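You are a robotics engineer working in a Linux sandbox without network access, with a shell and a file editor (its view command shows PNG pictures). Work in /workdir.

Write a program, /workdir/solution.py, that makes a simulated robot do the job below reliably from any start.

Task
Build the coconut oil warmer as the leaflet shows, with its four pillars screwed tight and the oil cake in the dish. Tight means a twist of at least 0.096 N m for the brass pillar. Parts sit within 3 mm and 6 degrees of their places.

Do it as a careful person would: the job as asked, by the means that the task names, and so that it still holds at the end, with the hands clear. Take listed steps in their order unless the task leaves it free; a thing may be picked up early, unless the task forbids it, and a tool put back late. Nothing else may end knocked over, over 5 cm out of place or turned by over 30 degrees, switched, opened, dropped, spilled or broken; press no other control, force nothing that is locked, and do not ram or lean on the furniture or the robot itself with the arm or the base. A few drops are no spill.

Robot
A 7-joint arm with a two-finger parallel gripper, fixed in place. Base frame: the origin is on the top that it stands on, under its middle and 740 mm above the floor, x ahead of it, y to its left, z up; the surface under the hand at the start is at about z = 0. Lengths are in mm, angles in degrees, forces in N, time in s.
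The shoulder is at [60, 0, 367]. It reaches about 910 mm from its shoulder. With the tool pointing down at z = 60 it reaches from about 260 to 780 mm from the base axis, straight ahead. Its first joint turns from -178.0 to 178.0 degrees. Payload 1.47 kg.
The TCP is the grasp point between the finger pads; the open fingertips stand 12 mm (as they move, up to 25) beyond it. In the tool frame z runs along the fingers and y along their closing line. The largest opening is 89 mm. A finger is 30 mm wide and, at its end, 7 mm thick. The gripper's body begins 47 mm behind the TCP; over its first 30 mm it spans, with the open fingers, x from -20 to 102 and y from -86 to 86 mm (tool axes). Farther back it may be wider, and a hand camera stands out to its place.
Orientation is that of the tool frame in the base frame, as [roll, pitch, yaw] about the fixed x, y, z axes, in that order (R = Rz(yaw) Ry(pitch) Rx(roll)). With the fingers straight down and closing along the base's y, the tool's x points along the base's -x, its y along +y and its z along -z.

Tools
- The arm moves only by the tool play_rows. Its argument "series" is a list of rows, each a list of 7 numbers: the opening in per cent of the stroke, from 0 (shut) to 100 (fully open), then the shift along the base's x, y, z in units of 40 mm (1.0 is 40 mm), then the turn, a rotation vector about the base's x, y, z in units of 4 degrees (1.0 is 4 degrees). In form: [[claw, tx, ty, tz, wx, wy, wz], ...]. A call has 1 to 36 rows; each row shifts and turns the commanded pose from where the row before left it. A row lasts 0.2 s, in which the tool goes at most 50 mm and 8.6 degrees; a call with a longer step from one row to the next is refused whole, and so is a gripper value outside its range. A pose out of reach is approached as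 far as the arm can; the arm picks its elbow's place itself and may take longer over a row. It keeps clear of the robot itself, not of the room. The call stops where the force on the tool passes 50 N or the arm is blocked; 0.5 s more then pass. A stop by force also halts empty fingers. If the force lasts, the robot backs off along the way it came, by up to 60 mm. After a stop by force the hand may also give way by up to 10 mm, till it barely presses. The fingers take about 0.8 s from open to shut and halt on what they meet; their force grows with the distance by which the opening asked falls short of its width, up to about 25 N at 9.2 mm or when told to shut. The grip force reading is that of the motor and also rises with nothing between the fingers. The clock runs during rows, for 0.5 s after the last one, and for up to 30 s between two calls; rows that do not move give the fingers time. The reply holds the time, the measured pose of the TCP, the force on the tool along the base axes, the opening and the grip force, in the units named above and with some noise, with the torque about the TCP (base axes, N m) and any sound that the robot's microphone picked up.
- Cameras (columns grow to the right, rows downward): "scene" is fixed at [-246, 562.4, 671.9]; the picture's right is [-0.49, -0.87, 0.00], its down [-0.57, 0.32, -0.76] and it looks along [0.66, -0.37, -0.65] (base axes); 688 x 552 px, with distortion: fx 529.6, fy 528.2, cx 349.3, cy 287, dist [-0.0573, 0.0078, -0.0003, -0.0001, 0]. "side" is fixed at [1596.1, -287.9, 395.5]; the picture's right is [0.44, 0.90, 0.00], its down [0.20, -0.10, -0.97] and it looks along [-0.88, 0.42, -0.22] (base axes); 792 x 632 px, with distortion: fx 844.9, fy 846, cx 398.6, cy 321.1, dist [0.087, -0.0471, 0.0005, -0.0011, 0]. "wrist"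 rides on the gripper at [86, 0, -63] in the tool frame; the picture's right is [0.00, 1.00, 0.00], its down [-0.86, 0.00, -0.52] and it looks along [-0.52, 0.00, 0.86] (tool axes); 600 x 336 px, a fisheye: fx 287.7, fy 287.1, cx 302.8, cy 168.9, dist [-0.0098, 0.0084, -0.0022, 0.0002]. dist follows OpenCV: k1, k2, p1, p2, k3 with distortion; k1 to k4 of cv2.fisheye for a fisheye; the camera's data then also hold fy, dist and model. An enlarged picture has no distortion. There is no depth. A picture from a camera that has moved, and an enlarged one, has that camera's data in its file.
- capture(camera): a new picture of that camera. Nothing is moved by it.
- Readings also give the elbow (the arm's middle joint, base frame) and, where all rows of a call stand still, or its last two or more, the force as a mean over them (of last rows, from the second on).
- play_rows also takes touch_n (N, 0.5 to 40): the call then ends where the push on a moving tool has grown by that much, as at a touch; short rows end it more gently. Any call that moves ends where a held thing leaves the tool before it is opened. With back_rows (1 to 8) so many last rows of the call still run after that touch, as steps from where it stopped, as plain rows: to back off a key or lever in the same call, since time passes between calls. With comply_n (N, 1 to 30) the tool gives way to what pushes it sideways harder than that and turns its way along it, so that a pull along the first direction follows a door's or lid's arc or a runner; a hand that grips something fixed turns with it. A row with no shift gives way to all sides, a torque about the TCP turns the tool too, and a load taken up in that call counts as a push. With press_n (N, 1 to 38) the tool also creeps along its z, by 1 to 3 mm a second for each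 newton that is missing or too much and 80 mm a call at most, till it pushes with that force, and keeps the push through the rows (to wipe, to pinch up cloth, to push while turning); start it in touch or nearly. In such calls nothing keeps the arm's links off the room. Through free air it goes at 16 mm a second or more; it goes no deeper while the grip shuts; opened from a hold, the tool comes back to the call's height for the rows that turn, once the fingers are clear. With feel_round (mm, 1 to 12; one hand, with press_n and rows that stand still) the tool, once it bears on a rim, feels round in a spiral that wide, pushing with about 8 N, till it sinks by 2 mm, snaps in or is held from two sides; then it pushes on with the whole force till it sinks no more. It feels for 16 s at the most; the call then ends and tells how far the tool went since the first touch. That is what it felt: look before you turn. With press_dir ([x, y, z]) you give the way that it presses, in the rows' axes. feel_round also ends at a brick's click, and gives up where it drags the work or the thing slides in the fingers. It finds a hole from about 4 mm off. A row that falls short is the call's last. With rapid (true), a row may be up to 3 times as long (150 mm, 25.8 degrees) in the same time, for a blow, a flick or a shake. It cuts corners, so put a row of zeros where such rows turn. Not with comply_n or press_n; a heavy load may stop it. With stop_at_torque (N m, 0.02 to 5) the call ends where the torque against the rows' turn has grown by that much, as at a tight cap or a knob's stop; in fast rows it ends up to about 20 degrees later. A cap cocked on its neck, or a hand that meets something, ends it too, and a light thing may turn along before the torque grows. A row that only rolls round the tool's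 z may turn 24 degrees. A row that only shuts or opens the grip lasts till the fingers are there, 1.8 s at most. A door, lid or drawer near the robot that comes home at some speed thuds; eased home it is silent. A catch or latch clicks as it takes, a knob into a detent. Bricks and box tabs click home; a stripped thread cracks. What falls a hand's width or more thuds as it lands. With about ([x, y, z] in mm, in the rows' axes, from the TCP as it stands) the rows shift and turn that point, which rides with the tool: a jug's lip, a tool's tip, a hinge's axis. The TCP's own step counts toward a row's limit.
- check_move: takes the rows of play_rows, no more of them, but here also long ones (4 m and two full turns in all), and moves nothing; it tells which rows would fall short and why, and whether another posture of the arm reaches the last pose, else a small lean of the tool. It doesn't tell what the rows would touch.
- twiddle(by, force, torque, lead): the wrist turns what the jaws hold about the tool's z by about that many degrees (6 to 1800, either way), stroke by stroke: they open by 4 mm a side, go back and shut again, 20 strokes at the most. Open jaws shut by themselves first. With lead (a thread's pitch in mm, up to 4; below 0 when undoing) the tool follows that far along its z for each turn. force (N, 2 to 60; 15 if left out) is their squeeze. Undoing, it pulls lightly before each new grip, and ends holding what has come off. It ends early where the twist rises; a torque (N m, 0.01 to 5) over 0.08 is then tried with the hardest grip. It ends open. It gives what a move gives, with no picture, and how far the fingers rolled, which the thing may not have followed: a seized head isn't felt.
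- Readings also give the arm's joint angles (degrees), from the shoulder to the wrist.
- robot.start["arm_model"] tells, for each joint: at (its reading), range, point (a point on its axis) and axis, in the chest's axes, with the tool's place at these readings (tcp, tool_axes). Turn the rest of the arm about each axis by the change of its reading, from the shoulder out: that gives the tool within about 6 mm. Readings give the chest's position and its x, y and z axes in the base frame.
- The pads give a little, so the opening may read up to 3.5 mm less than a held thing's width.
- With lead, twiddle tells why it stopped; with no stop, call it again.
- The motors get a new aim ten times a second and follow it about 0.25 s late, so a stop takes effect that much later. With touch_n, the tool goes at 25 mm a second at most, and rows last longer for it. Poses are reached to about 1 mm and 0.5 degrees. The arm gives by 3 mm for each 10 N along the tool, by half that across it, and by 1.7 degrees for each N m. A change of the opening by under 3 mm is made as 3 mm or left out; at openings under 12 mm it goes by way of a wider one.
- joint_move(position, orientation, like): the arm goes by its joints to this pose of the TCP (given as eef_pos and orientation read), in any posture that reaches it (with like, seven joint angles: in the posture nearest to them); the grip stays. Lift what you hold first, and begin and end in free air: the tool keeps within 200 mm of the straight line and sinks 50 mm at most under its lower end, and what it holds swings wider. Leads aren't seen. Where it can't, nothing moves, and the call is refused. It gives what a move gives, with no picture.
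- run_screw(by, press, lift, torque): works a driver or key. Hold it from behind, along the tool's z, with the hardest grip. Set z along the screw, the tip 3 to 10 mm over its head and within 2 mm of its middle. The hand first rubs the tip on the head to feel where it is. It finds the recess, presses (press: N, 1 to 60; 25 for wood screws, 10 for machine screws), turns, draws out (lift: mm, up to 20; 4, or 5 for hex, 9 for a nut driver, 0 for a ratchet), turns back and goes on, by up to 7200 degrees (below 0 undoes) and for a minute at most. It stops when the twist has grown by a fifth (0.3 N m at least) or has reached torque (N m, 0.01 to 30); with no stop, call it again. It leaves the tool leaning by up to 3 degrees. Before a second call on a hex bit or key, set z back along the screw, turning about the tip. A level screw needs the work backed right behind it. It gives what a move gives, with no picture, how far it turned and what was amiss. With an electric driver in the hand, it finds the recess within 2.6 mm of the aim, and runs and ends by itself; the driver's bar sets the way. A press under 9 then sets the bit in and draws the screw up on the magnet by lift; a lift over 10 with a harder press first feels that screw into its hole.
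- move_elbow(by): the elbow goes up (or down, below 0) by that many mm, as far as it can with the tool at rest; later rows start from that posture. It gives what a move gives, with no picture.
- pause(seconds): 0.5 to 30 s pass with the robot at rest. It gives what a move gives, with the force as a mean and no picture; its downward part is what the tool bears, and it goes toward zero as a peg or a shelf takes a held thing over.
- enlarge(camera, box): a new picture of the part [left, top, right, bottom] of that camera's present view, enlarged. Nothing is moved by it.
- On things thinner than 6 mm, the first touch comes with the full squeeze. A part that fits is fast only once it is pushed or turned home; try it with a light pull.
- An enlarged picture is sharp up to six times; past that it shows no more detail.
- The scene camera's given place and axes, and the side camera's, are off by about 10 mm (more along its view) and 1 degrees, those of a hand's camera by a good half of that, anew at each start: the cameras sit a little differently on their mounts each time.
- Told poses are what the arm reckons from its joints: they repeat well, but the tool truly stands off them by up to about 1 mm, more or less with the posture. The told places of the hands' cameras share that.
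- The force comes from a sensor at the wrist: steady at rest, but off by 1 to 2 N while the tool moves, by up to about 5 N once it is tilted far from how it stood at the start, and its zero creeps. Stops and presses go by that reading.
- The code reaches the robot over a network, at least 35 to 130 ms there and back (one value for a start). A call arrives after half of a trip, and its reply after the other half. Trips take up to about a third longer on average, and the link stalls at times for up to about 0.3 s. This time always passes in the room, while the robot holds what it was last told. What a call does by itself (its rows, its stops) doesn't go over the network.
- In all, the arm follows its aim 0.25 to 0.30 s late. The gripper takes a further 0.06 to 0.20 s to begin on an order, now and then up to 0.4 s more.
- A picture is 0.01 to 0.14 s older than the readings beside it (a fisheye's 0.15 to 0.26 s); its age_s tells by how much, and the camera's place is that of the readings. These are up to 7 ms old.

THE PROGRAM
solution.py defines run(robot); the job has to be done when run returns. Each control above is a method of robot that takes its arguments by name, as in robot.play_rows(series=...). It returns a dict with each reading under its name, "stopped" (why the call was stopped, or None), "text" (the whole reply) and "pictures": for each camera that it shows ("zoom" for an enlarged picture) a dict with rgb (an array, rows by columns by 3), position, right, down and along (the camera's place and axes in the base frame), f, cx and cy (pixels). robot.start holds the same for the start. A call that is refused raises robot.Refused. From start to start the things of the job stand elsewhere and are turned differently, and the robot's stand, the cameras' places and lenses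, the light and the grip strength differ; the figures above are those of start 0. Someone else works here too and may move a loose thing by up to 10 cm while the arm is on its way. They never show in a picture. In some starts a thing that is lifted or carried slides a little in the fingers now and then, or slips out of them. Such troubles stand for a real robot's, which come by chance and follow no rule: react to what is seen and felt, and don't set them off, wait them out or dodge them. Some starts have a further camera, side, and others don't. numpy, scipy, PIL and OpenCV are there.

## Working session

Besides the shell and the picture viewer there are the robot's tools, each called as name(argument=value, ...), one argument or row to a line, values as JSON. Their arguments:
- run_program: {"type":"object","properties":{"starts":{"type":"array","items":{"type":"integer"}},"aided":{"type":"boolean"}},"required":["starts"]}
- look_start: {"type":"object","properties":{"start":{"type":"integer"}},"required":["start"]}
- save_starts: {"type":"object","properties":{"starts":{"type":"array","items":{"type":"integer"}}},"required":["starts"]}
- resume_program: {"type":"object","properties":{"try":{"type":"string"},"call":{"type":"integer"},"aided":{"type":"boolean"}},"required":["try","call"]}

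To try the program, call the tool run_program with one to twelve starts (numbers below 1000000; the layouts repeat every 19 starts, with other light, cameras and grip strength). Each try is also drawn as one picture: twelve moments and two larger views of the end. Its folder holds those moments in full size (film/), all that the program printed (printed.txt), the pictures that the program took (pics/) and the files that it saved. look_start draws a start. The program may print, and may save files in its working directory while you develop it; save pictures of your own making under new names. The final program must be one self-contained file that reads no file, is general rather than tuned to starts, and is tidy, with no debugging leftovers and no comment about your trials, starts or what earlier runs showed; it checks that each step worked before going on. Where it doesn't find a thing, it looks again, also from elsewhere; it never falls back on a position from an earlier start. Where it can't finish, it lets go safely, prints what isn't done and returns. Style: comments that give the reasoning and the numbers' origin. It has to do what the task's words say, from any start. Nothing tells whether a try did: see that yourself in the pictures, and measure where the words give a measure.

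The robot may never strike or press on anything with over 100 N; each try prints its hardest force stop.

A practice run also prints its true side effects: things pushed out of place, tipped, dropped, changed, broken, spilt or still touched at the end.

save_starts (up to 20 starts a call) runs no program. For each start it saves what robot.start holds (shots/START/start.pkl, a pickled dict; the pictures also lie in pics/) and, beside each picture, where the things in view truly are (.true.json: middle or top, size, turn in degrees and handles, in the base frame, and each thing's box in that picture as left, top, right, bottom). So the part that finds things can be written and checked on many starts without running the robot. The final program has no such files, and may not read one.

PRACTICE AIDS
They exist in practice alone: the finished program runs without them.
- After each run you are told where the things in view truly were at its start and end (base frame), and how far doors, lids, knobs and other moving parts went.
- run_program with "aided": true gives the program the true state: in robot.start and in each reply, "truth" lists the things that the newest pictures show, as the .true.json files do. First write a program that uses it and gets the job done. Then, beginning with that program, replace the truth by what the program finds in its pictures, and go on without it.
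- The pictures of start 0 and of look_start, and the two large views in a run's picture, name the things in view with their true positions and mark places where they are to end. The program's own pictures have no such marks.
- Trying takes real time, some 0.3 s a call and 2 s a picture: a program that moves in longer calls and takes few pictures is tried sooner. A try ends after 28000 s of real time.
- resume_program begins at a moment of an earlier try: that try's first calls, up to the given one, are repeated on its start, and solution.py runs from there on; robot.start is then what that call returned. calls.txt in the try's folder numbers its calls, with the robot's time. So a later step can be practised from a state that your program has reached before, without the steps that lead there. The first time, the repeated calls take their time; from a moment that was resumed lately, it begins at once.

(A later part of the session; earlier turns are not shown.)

View /workdir/v/a.png

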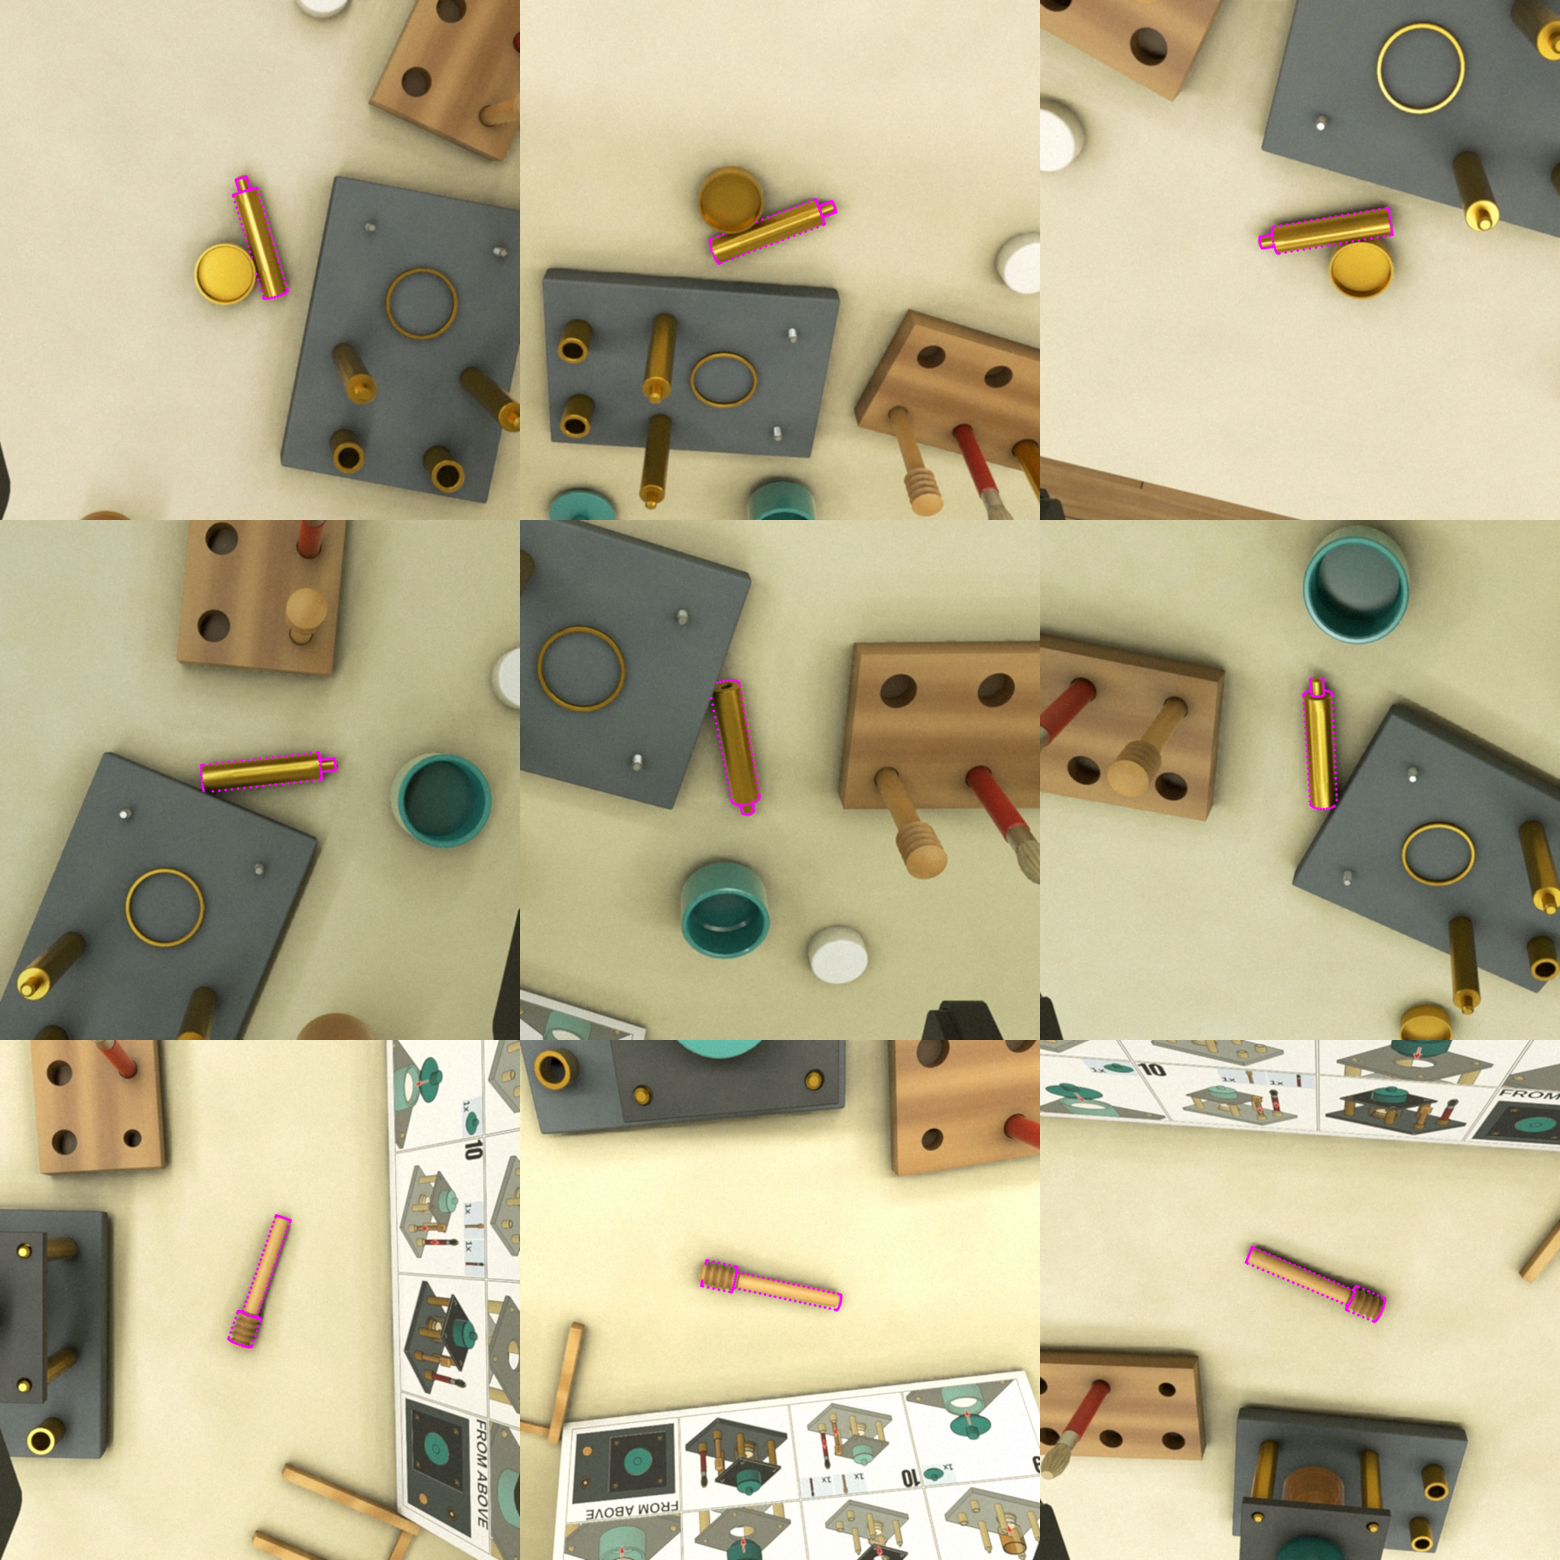

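```bash
cd /workdir/dev; ls; wc -l p*.py; cat mk.sh; cat p1.py
```

```text
a.txt
b.txt
b1.py
b2.py
b3.py
bak026
base0.pkl
base1.pkl
base2.pkl
bx.py
c1.py
drop.py
drop2.py
e.py
e1.py
e10.py
e11.py
e2.py
e3.py
e4.py
e5.py
e6.py
e7.py
e8.py
e9.py
ed.py
final.py
fl.py
g1.py
g10.py
g11.py
g12.py
g2.py
g3.py
g4.py
g5.py
g6.py
g7.py
g8.py
g9.py
geo.py
h0.pkl
h1.pkl
ik.py
lib0.py
m1.py
mc.py
mc0.txt
mc1.txt
mc2.py
mc3.py
mc3_0.pkl
mc3_1.pkl
mc_l0.pkl
mc_l1.pkl
mc_lb0.pkl
mc_lb1.pkl
mc_m0.pkl
mc_m1.pkl
mc_mb0.pkl
mc_mb1.pkl
mk.sh
mkres.py
mont.py
p1.py
p2.py
p3.py
p4.py
p4_025.py
p4_old.py
p5.py
p5_022.py
p5_025.py
p5_031.py
res.py
s1.py
s2.py
s3.py
sh.py
sh2.py
t1.py
t10.py
t11.py
t12.py
t13.py
t14.py
t15.py
t16.py
t17.py
t18.py
t19.py
t2.py
t20.py
t21.py
t22.py
t23.py
t24.py
t25.py
t26.py
t27.py
t28.py
t29.py
t3.py
t30.py
t31.py
t32.py
t33.py
t4.py
t5.py
t6.py
t7.py
t8.py
t9.py
tail.py
tr.py
x.py
x1.py
x2.py
x3.py
   322 p1.py
   402 p2.py
   206 p3.py
   401 p4.py
   374 p4_025.py
   474 p4_old.py
   535 p5.py
   440 p5_022.py
   498 p5_025.py
   534 p5_031.py
  4186 total
cd /workdir/dev; cat p1.py p2.py p3.py p4.py p5.py > final.py; if [ "$1" = final ]; then cp final.py ../solution.py; else cat final.py tail.py $1 > ../solution.py; fi; python3 -c "exec(open('final.py').read())"
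"""Builds the coconut oil warmer, guided by the wrist camera and the wrist's force sensor.

Every part is described by a few upright solids. The same solids give the edges that are
fitted to enlarged pictures, tell what hides what, and keep the hand clear of things.
The parts fit with about 1 mm of play, so the camera's mount is first measured on the
slate, and each part is looked at before it is gripped, in the fingers and once let go.

Lengths are in mm and angles in degrees. A pose is a 4 x 4 matrix in the base frame.
"""
import contextlib
import heapq
import itertools

import cv2
import numpy as np
from scipy.optimize import least_squares
from scipy.sparse.csgraph import dijkstra
from scipy.spatial.transform import Rotation


class Trouble(Exception):
    """A step went wrong in a way that a new attempt may mend."""


# ------------------------------------------------------------------------------ poses

UP = np.array([0.0, 0.0, 1.0])
inverse = np.linalg.inv


def shift(x=0.0, y=0.0, z=0.0):
    pose = np.eye(4)
    pose[:3, 3] = x, y, z
    return pose


def turn(x=0.0, y=0.0, z=0.0):
    """The pose that turns by this rotation vector."""
    pose = np.eye(4)
    pose[:3, :3] = cv2.Rodrigues(np.radians([float(x), float(y), float(z)]))[0]
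    return pose


def nudge(change):
    """Three shifts and a rotation vector as a pose."""
    return shift(*change[:3]) @ turn(*change[3:])


def turn_between(start, end):
    return Rotation.from_matrix(end[:3, :3] @ start[:3, :3].T).as_rotvec(degrees=True)


def apart(one, other):
    return np.linalg.norm(one[:3, 3] - other[:3, 3])


def alike(one, other, distance, angle):
    return apart(one, other) < distance and np.linalg.norm(turn_between(one, other)) < angle


def carry(pose, points):
    return points @ pose[:3, :3].T + pose[:3, 3]


def heading(vector):
    return np.degrees(np.arctan2(vector[1], vector[0]))


def toward(angle):
    return np.array([np.cos(np.radians(angle)), np.sin(np.radians(angle)), 0.0])


def wrap(angle):
    return (angle + 180) % 360 - 180


def lean(pose):
    """How far a part's axis is from upright."""
    return np.degrees(np.arccos(np.clip(pose[2, 2], -1, 1)))


def level(pose):
    """Whether a part is taken to rest flat: on its foot, its side or its head."""
    return abs((lean(pose) + 45) % 90 - 45) < 0.01


def lying(pose):
    return 45 < lean(pose) < 135


def ramp(value, low, high):
    return np.clip((value - low) / (high - low), 0, 1)


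# ------------------------------------------------------------------------------ parts

class Solid:
    """An upright prism between two heights, with round holes (x, y, radius) through it.

    `size` is a radius or the two half lengths of an oblong. A solid that is not `sharp`
    only stands for a volume: no edges of it are looked for. A `rim` shows all round.
    """

    def __init__(self, size, low, high, at=(0, 0), bore=0, holes=(), sharp=True, rim=False):
        self.size, self.low, self.high, self.sharp, self.rim = size, low, high, sharp, rim
        self.at = np.array(at, float)
        self.holes = [(*at, bore)] if bore else holes
        self.radius = np.linalg.norm(size)

    def footprint(self, points):
        """Signed distance from the ground plan, holes left aside."""
        x, y = points[..., 0] - self.at[0], points[..., 1] - self.at[1]
        if np.isscalar(self.size):
            return np.hypot(x, y) - self.size
        return self._meet(np.abs(x) - self.size[0], np.abs(y) - self.size[1])

    def distance(self, points):
        side = self.footprint(points)
        for x, y, radius in self.holes:
            side = np.maximum(side, radius - np.hypot(points[..., 0] - x, points[..., 1] - y))
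        height = points[..., 2]
        return self._meet(side, np.maximum(self.low - height, height - self.high))

    @staticmethod
    def _meet(a, b):
        return np.hypot(np.maximum(a, 0), np.maximum(b, 0)) + np.minimum(np.maximum(a, b), 0)

    def _walls(self):
        """Points round the ground plan and its holes, each with its outward normal."""
        circles = [(x, y, radius, -1) for x, y, radius in self.holes]
        if np.isscalar(self.size):
            circles.append((*self.at, self.size, 1))
        else:
            for axis, side in itertools.product((0, 1), (1, -1)):
                normal, run = side * np.eye(2)[axis], np.eye(2)[1 - axis] * self.size
                steps = np.linspace(-0.94, 0.94, int(run.sum() / 2.5))[:, None]
                yield self.at + normal * self.size + steps * run, np.tile(normal, (len(steps), 1))
        for x, y, radius, side in circles:
            angles = np.linspace(0, 2 * np.pi, int(8 + 2.2 * radius), endpoint=False)
            spokes = np.column_stack([np.cos(angles), np.sin(angles)])
            yield [x, y] + radius * spokes, side * spokes

    def skin(self):
        """Points all over the outer wall, no more than 10 mm apart."""
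        ring = np.vstack([points for points, _ in self._walls()])[::2]
        heights = np.linspace(self.low, self.high, int((self.high - self.low) / 10) + 2)
        return np.vstack([np.column_stack([ring, np.full(len(ring), z)]) for z in heights])

    def contour(self, eye):
        """Points and tangents of the edges where the surface turns away from the eye.

        Edges between two faces in sight are left out, since chamfers blur them.
        """
        points, normals = (np.vstack(part) for part in zip(*self._walls()))
        facing = ((eye[:2] - points) * normals).sum(1) > 0
        tangents = np.column_stack([-normals[:, 1], normals[:, 0], np.zeros(len(points))])
        for height, cap_seen in ((self.high, eye[2] > self.high), (self.low, eye[2] < self.low)):
            keep = (facing != cap_seen) | (self.rim and cap_seen)
            yield np.column_stack([points[keep], np.full(keep.sum(), height)]), tangents[keep]
        away = np.linalg.norm(eye[:2] - self.at)
        if np.isscalar(self.size) and away > 2 * self.size and self.high - self.low > 5:
            heights = np.linspace(self.low + 1.5, self.high - 1, max(6, int(self.high - self.low) // 4))[:, None]
            spread = np.degrees(np.arccos(self.size / away))
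            for side in (spread, -spread):
                foot = [*self.at, 0] + self.size * toward(heading(eye[:2] - self.at) + side)
                yield foot + heights * [0, 0, 1], np.tile([0.0, 0, 1], (len(heights), 1))


# The parts' sizes, as measured in calibrated close-ups. A part's origin is the middle of
# its underside, except that the slate's is on the table and its x points at the sockets.
SLATE_TOP = 20.0
RING = (-28, 0)
CORNERS = [(46, 46), (46, -46), (-46, -46), (-46, 46)]
STUDS = [(RING[0] + x, y) for x, y in CORNERS]
SOCKETS = {"dipper": (80, -34), "brush": (80, 34)}      # as the leaflet's last picture shows
RACK_PLACES = [("pillar", -56, -28), ("pillar", 0, -28), ("pillar", 56, -28),
               ("pillar", -56, 28), ("brush", 0, 28), ("dipper", 56, 28)]
RACK_FLOOR = 5.0
REST_TOP = 12.0
SHAPES = {
    "slate": [Solid((105, 75), 3, 19), Solid((102, 72), 10, SLATE_TOP, sharp=False),
              Solid(24.8, SLATE_TOP, 24, RING, bore=22.8)]
    + [Solid(3, SLATE_TOP, 28.8, at) for at in STUDS]
    + [Solid(10.5, SLATE_TOP, 46, at, bore=7.5) for at in SOCKETS.values()],
    "rack": [Solid((80, 50), 0, 22)],
    # The plate lies on two strips, which may run along either of its sides.
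    "rest": [Solid(size, 0, REST_TOP - 0.5, at, sharp=False) for side in (33, -33)
             for size, at in (((5, 64), (side, 0)), ((64, 5), (0, side)))],
    "pillar": [Solid(9, 0.4, 77.6), Solid(4, 78, 87.5), Solid(2.6, 87.5, 89, sharp=False)],
    "cup": [Solid(21.7, 1, 14, bore=20, rim=True), Solid(21, 0, 6, sharp=False)],
    "tealight": [Solid(18.3, 0.3, 17), Solid(17.7, 18, 18, rim=True)],
    "chimney": [Solid(29, 0, 56, bore=25.8, rim=True)],
    "plate": [Solid((59, 59), 0.7, 7.3, holes=[(0, 0, 23.2)] + [(*at, 4.8) for at in CORNERS])],
    "dish": [Solid(28.9, 11.7, 41.7, bore=24.9), Solid(21.5, 1.2, 10), Solid(28, 10.5, 14, sharp=False)],
    "cake": [Solid(19.9, 2.2, 17.2), Solid(18, 0, 2, sharp=False)],
    "lid": [Solid(24, 0, 5, sharp=False), Solid(28.9, 6, 8.8), Solid(18, 8, 11, sharp=False),
            Solid(8, 14, 28)],
    "dipper": [Solid(6.5, 0, 87), Solid(10.4, 87.8, 112.2), Solid(6, 84, 115, sharp=False)],
    "brush": [Solid(6.9, 0, 84.5), Solid(6.2, 84.5, 100.5), Solid(7.8, 102, 118, sharp=False),
              Solid(4, 127.5, 128)],
    # The leaflet's frame lies in its leaning sheet: y runs up it, and its easel is below z = 0.
    "leaflet": [Solid((210, 153), 0, 0, (0, 153), rim=True),
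                Solid((210, 153), -170, 0, (0, 153), sharp=False)],
    # The robot's own stand: the platform, the drum under it, the pole and the first link.
    "stand": [Solid((134, 174), 68, 102, (5, 43), sharp=False), Solid(130, 0, 68, sharp=False),
              Solid(34, 100, 1500, (-100, 180), sharp=False),
              Solid(68, 100, 430, (60, 0), sharp=False)],
}
LEAFLET_LEAN = 30.0
REVERSIBLE = ("chimney", "plate", "cake")        # alike at both ends


class Thing:
    """A shape and its pose. What stands on another thing, or is held, moves with it."""

    def __init__(self, kind, pose=None, on=None):
        self.kind, self.on, self.local = kind, on, pose
        self.last_seen, self.likely = None, []      # where to look for it, should it get lost
        self.fallen = False                         # then it may lie in any attitude
        self.solids = SHAPES.get(kind, [])
        self.radius = max([np.linalg.norm(s.at) + s.radius for s in self.solids], default=0)
        self.height = max([s.high for s in self.solids], default=0)
        self.round = all(np.isscalar(solid.size) for solid in self.solids)
        # From half the lean that would topple it, a part falls back on its foot.
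        self.safe_lean = heading([self.height / 2, self.radius]) / 2

    @property
    def pose(self):
        """None while it isn't known where the thing is."""
        if self.on is None or self.local is None:
            return self.local
        return None if self.on.pose is None else self.on.pose @ self.local

    def put(self, pose, on=None):
        self.on = on
        self.local = pose if on is None else inverse(on.pose) @ pose

    def lose(self):
        self.last_seen = self.middle()
        self.fallen |= self.on is not None
        self.put(None)

    def trade(self, twin):
        """Changes roles with a thing of the same kind."""
        self.__dict__, twin.__dict__ = twin.__dict__, self.__dict__

    def rides(self, other):
        return self is other or (self.on is not None and self.on.rides(other))

    def middle(self):
        return carry(self.pose, np.array([0, 0, self.height / 2]))

    def skin(self):
        return np.vstack([solid.skin() for solid in self.solids])

    def balls(self, pose, radius):
        """Its skin at a pose as rows of x, y, z and radius, to be kept clear along with the hand."""
        skin = carry(pose, self.skin()[::2])
        return np.column_stack([skin, np.full(len(skin), radius)])

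    def end_for_end(self):
        return self.pose @ shift(z=self.height) @ turn(x=180)

    def freedom(self, margin):
        """The reach and pivot for a fit that keeps its height, which one picture tells poorly."""
        yaw = 8 if 20 < lean(self.pose) < 160 else 5 * (not self.round)
        return [margin, margin, 0, 0, 0, yaw], shift(*self.middle())


def clearance(things, points, limit=60.0):
    """Each point's distance from the nearest of the things, up to a limit."""
    nearest = np.full(points.shape[:-1], limit)
    for thing in things:
        local = carry(inverse(thing.pose), points)
        near = np.hypot(local[..., 0], local[..., 1]) < thing.radius + limit
        near &= local[..., 2] < thing.height + limit
        if thing.solids and near.any():
            distances = np.min([solid.distance(local[near]) for solid in thing.solids], 0)
            nearest[near] = np.minimum(nearest[near], distances)
    return nearest


# ------------------------------------------------------------------------------ the hand

OPEN = 88.8
CAMERA = shift(86.3, 0, -63.5) @ turn(y=-31.16) @ turn(z=90)      # as told, in the tool frame


def crank_angle(opening):
    """The fingers ride on 55 mm cranks, which stand straight at an opening of 17.9 mm."""
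    return np.arcsin((opening / 2 - 8.94) / 55)


def fingertip(opening):
    """How far the fingertips stand beyond the TCP: 12 mm when open, 25 at the most."""
    return 55 * np.cos(crank_angle(opening)) - 30


def hand_balls(opening):
    """The hand as rows of x, y, z and radius in the tool frame, after its pictures."""
    def block(radius, *spans):
        axes = [np.linspace(a, b, int(np.ceil(abs(b - a) / max(5, radius))) + 1) for a, b in spans]
        return [(*centre, radius) for centre in itertools.product(*axes)]

    def rod(radius, start, end):
        count = int(np.linalg.norm(np.subtract(end, start)) / radius) + 2
        return [(*centre, radius) for centre in np.linspace(start, end, count)]

    face, tip = opening / 2, fingertip(opening)
    bend = crank_angle(opening) + np.radians(29.5)
    knuckle = (0, 35 + 50 * np.sin(bend), -90.7 + 50 * np.cos(bend))
    half = (block(2, (-13, 13), (face + 2, face + 5), (tip - 8, tip - 2))
            + block(6.5, (-9, 9), (face + 6.5, face + 6.5), (tip - 40, tip - 15))
            + block(10, (-6, 6), (face + 11, face + 11), (tip - 46, tip - 46))
            + rod(10, (0, face + 11, tip - 46), knuckle) + rod(10, knuckle, (0, 35, -90.7))
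            + block(10, (-11, 11), (8, 42), (-57, -57))
            + block(20, (-9, 9), (15, 31), (-90, -90)) + block(20, (-18, 18), (14, 28), (-130, -130))
            + block(8, (-51, -43), (5, 13), (-120, -89)))
    half = np.array(half)
    middle = rod(12, (78, 0, -73), (38, 0, -128)) + [(*CAMERA[:3, 3], 19), (93, 0, -74, 20)]
    return np.vstack([half, half * [1, -1, 1, 1], middle, rod(45, (0, 0, -170), (0, 0, -260))])
```

```bash
cd /workdir/dev; cat p2.py
```

```text
# ------------------------------------------------------------------------------ pictures

class View:
    """A wrist picture. `mount` is the correction to the camera's told pose, in its own axes."""

    def __init__(self, picture, mount, balls):
        self.picture, self.mount, self.balls = picture, mount, balls
        self.told = told_pose(picture)
        self.rgb = cv2.GaussianBlur(picture["rgb"].astype(np.float32), (0, 0), 0.9)
        self.slopes = [cv2.Sobel(self.rgb, -1, *order, scale=1 / 8) for order in ((1, 0), (0, 1))]
        # An edge must stand well out of the grain, which most of a picture consists of.
        self.slope = np.sqrt((self.slopes[0] ** 2 + self.slopes[1] ** 2).sum(2))
        self.least_slope = max(2.0, 3 * float(np.median(self.slope)))
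        self._edge_distances = self._colours = None

    @property
    def eye(self):
        return (self.told @ self.mount)[:3, 3]

    def project(self, points):
        return project(self.picture, self.told @ self.mount, points)

    def inside(self, pixels):
        return ((pixels > 3) & (pixels < np.array(self.rgb.shape[1::-1]) - 4)).all(-1)

    def scale(self, point):
        """Pixels per mm at a point."""
        return self.picture["f"] / max(carry(inverse(self.told), point)[2], 30)

    def hidden(self, points, things):
        """Which of the points lie in or behind one of the things, or behind the hand."""
        lengths = np.linalg.norm(self.eye - points, axis=1)
        rays = (self.eye - points) / lengths[:, None]
        steps = np.r_[np.arange(0.5, 20), np.arange(20, 100, 2.5), np.arange(100, 520, 5.0)]
        marks = points + np.minimum(steps[:, None], lengths)[..., None] * rays
        offsets = self.balls[:, None, :3] - points
        along = (offsets * rays).sum(2)
        near = (offsets ** 2).sum(2) - along ** 2 < (self.balls[:, 3:] + 1) ** 2
        # Balls within 35 mm of the lens stand for the camera itself.
        behind_hand = (near & (along > 0) & (along < lengths - 35)).any(0)
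        return behind_hand | (clearance(things, marks, 1.0) < -0.1).any(0)

    def outline(self, things, others):
        """Points and tangents of those edges of the things that are in sight."""
        pieces = [(carry(thing.pose, points), tangents @ thing.pose[:3, :3].T)
                  for thing in things for solid in thing.solids if solid.sharp
                  for points, tangents in solid.contour(carry(inverse(thing.pose), self.eye))]
        points, tangents = (np.vstack(part) for part in zip(*pieces))
        keep = self.inside(self.project(points))
        keep[keep] = ~self.hidden(points[keep], things + others)
        return points[keep], tangents[keep]

    def normals(self, points, tangents):
        run = self.project(points + 0.1 * tangents) - self.project(points)
        return run[:, ::-1] * [1, -1] / (np.linalg.norm(run, axis=1, keepdims=True) + 1e-9)

    def edge_distances(self):
        """For eight directions, each pixel's distance from an edge with that normal."""
        if self._edge_distances is None:
            channel = (self.slopes[0] ** 2 + self.slopes[1] ** 2).argmax(2)[..., None]
            dx, dy = (np.take_along_axis(slope, channel, 2)[..., 0] for slope in self.slopes)
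            edges = cv2.Canny((16 * dx).astype(np.int16), (16 * dy).astype(np.int16),
                              10 * self.least_slope, 16 * self.least_slope, L2gradient=True) > 0
            angle = np.arctan2(dy, dx)
            masks = [edges & (np.abs(np.sin(angle - k * np.pi / 8)) < 0.36) for k in range(8)]
            self._edge_distances = np.array([
                cv2.distanceTransform((~mask).astype(np.uint8), cv2.DIST_L2, 3) for mask in masks])
        return self._edge_distances

    def misfit(self, points, tangents, placed, cap, distances):
        """For each placing of an outline, its mean distance from like edges, as a share of `cap`."""
        normals = self.normals(points, tangents)
        bins = np.round(np.arctan2(normals[:, 1], normals[:, 0]) / (np.pi / 8)).astype(int) % 8
        pixels = self.project(placed)
        seen = self.inside(pixels)
        column, row = np.moveaxis(np.round(pixels * seen[..., None]).astype(int), 2, 0)
        return np.where(seen, np.minimum(distances[bins, row, column] / cap, 1), 1).mean(1)

    def snap(self, points, tangents, window):
        """Finds for each point the edge across its tangent, up to `window` pixels off.

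        Returns the indices of the points that have one, the edges' pixels and the normals.
        """
        pixels, normals = self.project(points), self.normals(points, tangents)
        steps = np.arange(-window - 0.5, window + 0.6, 0.5)
        grid = (pixels[:, None] + steps[:, None] * normals[:, None]).astype(np.float32)
        dx, dy = (cv2.remap(slope, grid, None, cv2.INTER_CUBIC) for slope in self.slopes)
        nx, ny = normals[:, 0, None, None], normals[:, 1, None, None]
        across = np.linalg.norm(dx * nx + dy * ny, axis=2)
        aslant = np.linalg.norm(dx * ny - dy * nx, axis=2)[:, 1:-1]
        before, here, after = across[:, :-2], across[:, 1:-1], across[:, 2:]
        peak = (here > before) & (here >= after) & (here > self.least_slope) & (here > 2 * aslant)
        merit = peak * np.sqrt(here) * np.exp(-(steps[1:-1] / window) ** 2)
        found = np.flatnonzero(peak.any(1))
        best = found, merit[found].argmax(1)
        vertex = 0.25 * (before[best] - after[best]) / (before[best] - 2 * here[best] + after[best])
        offsets = steps[1:-1][best[1]] + vertex
        return found, pixels[found] + offsets[:, None] * normals[found], normals[found]

    def colours(self):
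        """Sorts the pixels into soft classes.

        Light and colour cast differ, so colours are logarithms of ratios, taken against the
        cream table nearby. Against it teal has 0.3 to 0.6 less red, brass, wood and amber
        0.1 to 0.9 more red or less blue, and white and grey things about 0.1 more blue.
        """
        if self._colours is None:
            log = np.log(self.rgb + 8)
            tone = np.dstack([log[..., 0] - log[..., 1], log[..., 1] - log[..., 2], log.mean(2)])
            busy = cv2.GaussianBlur(ramp(self.slope, 6, 14), (0, 0), 4)
            cream = (np.abs(tone - [0.03, 0.2, 5.3]) < [0.1, 0.16, 0.7]).all(2) & (busy < 0.03)
            table = np.median(tone[cream], 0) if cream.any() else tone.mean((0, 1))
            for spread in (40, 20):
                bare = (np.abs(tone - table) < [0.05, 0.06, 0.5]).all(2) & (busy < 0.03)
                total = cv2.GaussianBlur(tone * bare[..., None], (0, 0), spread)
                share = cv2.GaussianBlur(bare.astype(np.float32), (0, 0), spread)[..., None]
                table = (total + 0.05 * table) / (share + 0.05)
            red, yellow, light = np.moveaxis(tone - table, 2, 0)
            teal = ramp(-red, 0.14, 0.26)
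            warm = np.maximum(ramp(red, 0.05, 0.1), ramp(yellow, 0.14, 0.26))
            grey = np.maximum(ramp(-light, 0.25, 0.4) * ramp(-yellow, -0.03, 0.03),
                              ramp(-light, 0.8, 1.0)) * (1 - teal) * (1 - warm)
            white = ramp(-yellow, 0.025, 0.06) * ramp(light, -0.25, -0.1) * (1 - teal)
            self._colours = {"teal": teal, "warm": warm, "grey": grey, "white": white,
                             "table": (1 - teal) * (1 - warm) * (1 - grey) * (1 - white),
                             "print": ramp(busy, 0.1, 0.35)}
        return self._colours

    def share(self, colour, points):
        """How much of a colour class shows at each of a grid of points: -1 to 1, 0 out of sight."""
        share = 2 * self.colours()[colour].astype(np.float32) - 1
        return cv2.remap(share, self.project(points).astype(np.float32), None, cv2.INTER_LINEAR)

    def plan(self, colour, height):
        """A colour class laid out on MAP at a height."""
        return self.share(colour, MAP + [0, 0, height])


def told_pose(picture):
    pose = shift(*picture["position"])
    axes = np.column_stack([picture[name] for name in ("right", "down", "along")])
    pose[:3, :3] = Rotation.from_matrix(axes).as_matrix()
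    return pose


def project(lens, camera, points):
    local = carry(inverse(camera), points)
    flat = local[..., :2] / np.maximum(local[..., 2:], 1e-3)
    if lens.get("model") == "fisheye":
        radius = np.linalg.norm(flat, axis=-1, keepdims=True) + 1e-9
        angle = np.arctan(radius)
        flat *= angle * np.polyval([*lens["dist"][::-1], 1], angle ** 2) / radius
    return flat * [lens["f"], lens.get("fy", lens["f"])] + [lens["cx"], lens["cy"]]


# ------------------------------------------------------------------------------ finding things

# A plan of all that the arm can reach, in cells about two pixels of a wide picture across.
CELL = 5.0
MAP = np.dstack([*np.meshgrid(np.arange(-500, 1000, CELL), np.arange(-950, 950, CELL)),
                 np.zeros((380, 300))])

# How each loose thing looks from above: its colour, the heights between which it is as
# wide as its ground plan, that ground plan, and the turn after which it repeats.
LOOKS = {"slate": ("grey", (3, 19), (105, 75), 180), "plate": ("grey", (12, 20), (59, 59), 90),
         "rack": ("warm", (0, 22), (80, 50), 180), "cup": ("warm", (0, 14), 21.5, 0),
         "chimney": ("warm", (3, 53), 30, 0), "dish": ("teal", (12, 42), 29, 0),
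         "lid": ("teal", (5, 8), 29, 0), "tealight": ("white", (16, 18), 18, 0),
         "cake": ("white", (15, 17), 20, 0)}


def mean_over(plan, solid, yaw, inner, outer):
    """For each cell, the plan's mean over a band round a solid's ground plan put there."""
    reach = int((np.linalg.norm(solid.at) + solid.radius + max(outer, 0)) / CELL) + 1
    x, y = CELL * np.mgrid[-reach:reach + 1, -reach:reach + 1][::-1]
    distance = solid.footprint(carry(turn(z=-yaw), np.dstack([x, y, 0 * x])))
    band = ((distance > inner) & (distance < outer)).astype(np.float32)
    return cv2.filter2D(plan, -1, band / band.sum(), borderType=cv2.BORDER_CONSTANT)


def candidates(view, kind, count=3):
    """Poses at which a wide picture shows a patch of the kind's colour and size on the table."""
    colour, heights, size, period = LOOKS[kind]
    # Seen aslant a thing hides the table on one side at its foot, on the other at its top.
    own = np.min([view.plan(colour, height) for height in heights], 0)
    table = np.max([view.plan("table", height) for height in heights], 0)
    solid, yaws = Solid(size, 0, 1), np.arange(0, max(period, 1), 6)
    scores = np.array([(1 + mean_over(own, solid, yaw, -9, -1))
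                       * np.maximum(mean_over(table - own, solid, yaw, 5, 20), 0) / 4
                       for yaw in yaws])
    score, best_yaw = scores.max(0), yaws[scores.argmax(0)]
    for _ in range(count):
        cell = np.unravel_index(score.argmax(), score.shape)
        if score[cell] < 0.33:
            return
        yield shift(*MAP[cell]) @ turn(z=best_yaw[cell])
        score[np.linalg.norm(MAP - MAP[cell], axis=2) < solid.radius + 15] = -1


def colour_of(part):
    """Pillars, dipper and brush, which aren't looked for one by one at first, are all warm."""
    return LOOKS.get(part.kind, ["warm"])[0]


def stray_patches(view, part, slate, others):
    """Places where a wide picture shows the part's colour, and nothing known accounts for it."""
    stray = view.plan(colour_of(part), 12) > 0.2
    stray[stray] = np.linalg.norm(MAP[stray] - view.eye * [1, 1, 0], axis=1) < 520
    cells = MAP[stray] + [0, 0, 12]
    rays = (view.eye - cells) / (view.eye[2] - 12)
    # A part may lie on the slate, so only what stands above its top counts against that.
    stray[stray] = ~(view.hidden(cells - 8 * rays, others) | view.hidden(cells + 9 * rays, [slate]))
    _, _, sizes, centres = cv2.connectedComponentsWithStats(stray.astype(np.uint8))
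    areas = sizes[:, cv2.CC_STAT_AREA] * CELL ** 2
    full = 2 * part.radius * max(part.height, 2 * part.radius)
    places = [MAP[0, 0] + [*CELL * centre, 0] for centre, area in zip(centres, areas)
              if 0.15 * full < area < 2.5 * full]
    # Patches at the limit of the search may be scraps of the floor.
    return [place for place in places if np.linalg.norm((place - view.eye)[:2]) < 440]


def resting_poses(views, wides, part, others, place, reach):
    """The poses that best match some close-ups, of all in which a fallen part may lie near a place.

    At each spot and in each attitude the part is let down on what is known to be there.
    Colours are read in the wide pictures, which show enough table to judge them by.
    """
    pitch = 2.5
    span = reach + np.hypot(part.radius, part.height / 2) + pitch
    run = np.arange(-span, span + pitch, pitch)
    plan = np.dstack(np.meshgrid(place[0] + run, place[1] + run, 0, indexing="ij"))
    ground = np.max([z * (clearance(others, plan + z * UP, 1.0) < 0.8) for z in range(170)], 0)
    offsets = np.array(list(itertools.product(np.arange(-reach, reach + 1, 4.0), repeat=2)))

    # Edges of what is known speak neither for nor against a pose.
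    charts = []
    for view in views:
        scale, distances = view.scale(place), view.edge_distances().copy()
        explained = np.zeros(distances.shape[1:], np.uint8)
        for pixel in view.project(view.outline(others, [])[0]):
            cv2.circle(explained, np.round(pixel).astype(int), int(2.5 * scale), 1, -1)
        distances[:, explained > 0] = np.maximum(distances[:, explained > 0], 2.4 * scale)
        charts.append((4 * scale, distances))

    leans = (0, 15, 30, 50, 72, 90, 108, 130, 155, 180) if part.round else (0, 10, 20, 32)
    headings = 36 if part.round else 24
    attitudes = [turn(z=yaw) @ turn(y=angle) @ turn(z=spin) for angle in leans
                 for yaw in np.linspace(0, 360, int(headings * np.sin(np.radians(angle))) + 1, False)
                 for spin in ([0] if part.round else range(0, 90, 8))]
    skin, trials = part.skin() - [0, 0, part.height / 2], []
    # The spots are 4 mm apart, so a part may overlap a wall a little without lying on top of it.
    spokes = skin[:, :2] / np.linalg.norm(skin[:, :2], axis=1, keepdims=True)
    inset = skin - 3 * np.column_stack([spokes, 2 * skin[:, 2] / part.height])
    for attitude in attitudes:
        turned = carry(attitude, skin)
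        cells = np.round((offsets[:, None] + carry(attitude, inset)[:, :2] + span) / pitch).astype(int)
        props = ground[cells[..., 0], cells[..., 1]] - turned[:, 2]
        middles = np.column_stack([place[:2] + offsets, props.max(1)])
        # To stay as it is, it needs a prop on either side of its middle.
        ahead = turned @ toward(heading(attitude[:, 2])) > 0
        costs = np.abs(props[:, ahead].max(1) - props[:, ~ahead].max(1)) / 50
        centre, body = np.median(middles, 0), middles[:, None] + 0.7 * turned[::len(turned) // 30 + 1]
        model = Thing(part.kind, shift(*centre) @ attitude @ shift(z=-part.height / 2))
        for view, wide, chart in zip(views, wides, charts):
            points, tangents = (array[::len(array) // 60 + 1] for array in view.outline([model], []))
            placed = points + (middles - centre)[:, None]
            misfit = view.misfit(points, tangents, placed, *chart) if len(points) else 1
            costs += (misfit - 0.25 * wide.share(colour_of(part), body).mean(1)) / len(views)
        trials.append((costs.min(), shift(*middles[costs.argmin()] - centre) @ model.pose))
    poses = []
    for _, pose in sorted(trials, key=lambda trial: trial[0]):
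        if all(apart(pose, other) > 15 or pose[:3, 2] @ other[:3, 2] < 0.93 for other in poses):
            poses.append(pose)
    return poses[:6]


def find_leaflet(views, others):
    """The leaflet's pose in wide pictures, or None.

    Trials are made wherever a leaning sheet would show print, with bare table before it.
    """
    def summed(colour, height):
        return sum(view.plan(colour, height) for view in views)

    slope = np.tan(np.radians(LEAFLET_LEAN))
    terms = [(summed("table", 0), Solid((200, 12), 0, 1, (0, -18)), 0.6),
             (summed("table", 8), Solid((200, 6), 0, 1, (0, 10)), -1.0),
             (summed("print", 300), Solid((200, 10), 0, 1, (0, 300 * slope)), -0.5),
             (1.0 * (clearance(others, MAP + [0, 0, 8]) < 0), Solid((205, 80), 0, 1, (0, 85)), -30.0)]
    for height in (40, 130, 220):
        printed = summed("print", height) - summed("table", height)
        terms.append((printed, Solid((205, 15), 0, 1, (0, height * slope)), 0.6))
        terms += [(printed, Solid((15, 15), 0, 1, (x, height * slope)), -0.15) for x in (-230, 230)]
    peaks = []
    for yaw in range(0, 360, 6):
        score = sum(weight * mean_over(plan, solid, yaw, -99, 0) for plan, solid, weight in terms)
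        peaks.append((score.max(), yaw, MAP[np.unravel_index(score.argmax(), score.shape)]))

    # An outline finds edges anywhere in the print, but only the right one has none outside it.
    along = np.linspace(0.05, 0.95, 20)
    border = np.array([(x, 306 * t, 0) for t in along for x in (-232, 232)]
                      + [(420 * t - 210, y, z) for t in along for y, z in ((328, 0), (-11, 19))])
    trials = [(18, None)]       # right poses score 25 or more, wrong ones about 10 at most
    for _, yaw, foot in sorted(peaks, key=lambda peak: -peak[0])[:10]:
        pivot = shift(*foot) @ turn(z=yaw)
        leaflet = Thing("leaflet", pivot @ turn(x=90 - LEAFLET_LEAN))
        for view in views:
            support = match([view], leaflet, [], others, [30, 30, 0, 0, 0, 5], pivot)
            outside = carry(leaflet.pose, border)
            calm = -view.share("print", outside[None])[0] * ~view.hidden(outside, others)
            trials.append((support * calm.sum(), leaflet.pose))
    return max(trials, key=lambda trial: trial[0])[1]


def match(views, thing, riders, others, reach, pivot=None):
    """Moves a thing, with what rides on it, till its edges lie on those in some pictures.

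    `reach` is how far it may be off: three shifts and three turns, in the axes of `pivot`
    (its own pose if none is given). Returns the share of its edge points that are borne out.
    """
    reach, start = np.array(reach, float), thing.pose
    pivot = start if pivot is None else pivot
    scale = np.mean([view.scale(thing.middle()) for view in views])

    def motion(change):
        return pivot @ nudge(change) @ inverse(pivot)

    def outlines():
        pieces = [(view, *view.outline([thing] + riders, others)) for view in views]
        return [piece for piece in pieces if len(piece[1]) >= 15]

    # First a grid of poses is tried, as fine as some thousands of them allow.
    pieces = [(view, *(array[::len(array) // 120 + 1] for array in arrays)) for view, *arrays in outlines()]
    if not pieces:
        return 0.0
    lever = np.radians(np.linalg.norm(pieces[0][1] - pivot[:3, 3], axis=1).mean())
    travel, pitch = reach * [1, 1, 1, lever, lever, lever], 1.0
    while np.prod(2 * np.round(travel / pitch) + 1) > 12000 / len(pieces):
        pitch *= 1.1
    counts = np.round(travel / pitch).astype(int)
    axes = [np.arange(-n, n + 1) * far / max(n, 1) for n, far in zip(counts, reach)]
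    shifts = np.array(list(itertools.product(*axes[:3])))
    cap, trials = 1.5 * pitch * scale, []
    for angles in itertools.product(*axes[3:]):
        turned, costs = motion([0, 0, 0, *angles]), 0
        for view, points, tangents in pieces:
            placed = carry(turned, points) + (shifts @ pivot[:3, :3].T)[:, None]
            costs += view.misfit(points, tangents, placed, cap, view.edge_distances())
        trials.append((costs.min(), [*shifts[costs.argmin()], *angles]))
    change, free = np.array(min(trials)[1]), reach > 0

    # Then the best of them is refined by least squares, in ever narrower windows.
    tolerance = max(1.3, 0.45 * scale)
    for window in (max(cap, 3 * tolerance), 2 * tolerance, 1.3 * tolerance):
        thing.put(motion(change) @ start, thing.on)
        pieces, edges = outlines(), []
        if not pieces:
            return 0.0
        for view, points, tangents in pieces:
            found, pixels, normals = view.snap(points, tangents, window)
            edges.append((view, carry(inverse(motion(change)), points[found]), pixels, normals))

        def misses(values):
            change[free] = values
            moved = motion(change)
            return np.concatenate([((view.project(carry(moved, anchors)) - pixels) * normals).sum(1)
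                                   for view, anchors, pixels, normals in edges])

        result = least_squares(lambda values: np.r_[misses(values), 0.3 * values / reach[free]], change[free],
                               bounds=(-2 * reach[free], 2 * reach[free]), loss="cauchy", f_scale=window / 4)
        borne_out = (np.abs(misses(result.x)) < tolerance).sum()
    thing.put(motion(change) @ start, thing.on)
    return float(borne_out / sum(len(points) for _, points, _ in pieces))


def measure_mount(sightings, slate):
    """The camera's mount, from pictures of the slate, each with the pose that fits it there.

    The slate lies flat and still, so one mount and one pose must explain them all.
    Returns the mount and the worst picture's median miss in mm, and sets the slate's pose.
    """
    edges = []
    for view, pose in sightings:
        slate.put(pose)
        points, tangents = view.outline([slate], [])
        found, pixels, normals = view.snap(points, tangents, 2.5)
        edges.append((view, carry(inverse(pose), points[found]), pixels, normals))
    start = shift(*pose[:2, 3]) @ turn(z=heading(pose[:, 0]))

    def misses(values):
        slate.put(start @ nudge([values[6], values[7], 0, 0, 0, values[8]]))
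        for view, points, pixels, normals in edges:
            seen = project(view.picture, view.told @ nudge(values[:6]), carry(slate.pose, points))
            yield ((seen - pixels) * normals).sum(1) / view.scale(start[:3, 3])

    values = np.zeros(9)
    for loss in ("linear", "cauchy"):
        values = least_squares(lambda v: np.concatenate(list(misses(v))), values,
                               loss=loss, f_scale=0.3).x
    return nudge(values[:6]), max(np.median(np.abs(miss)) for miss in misses(values))
```

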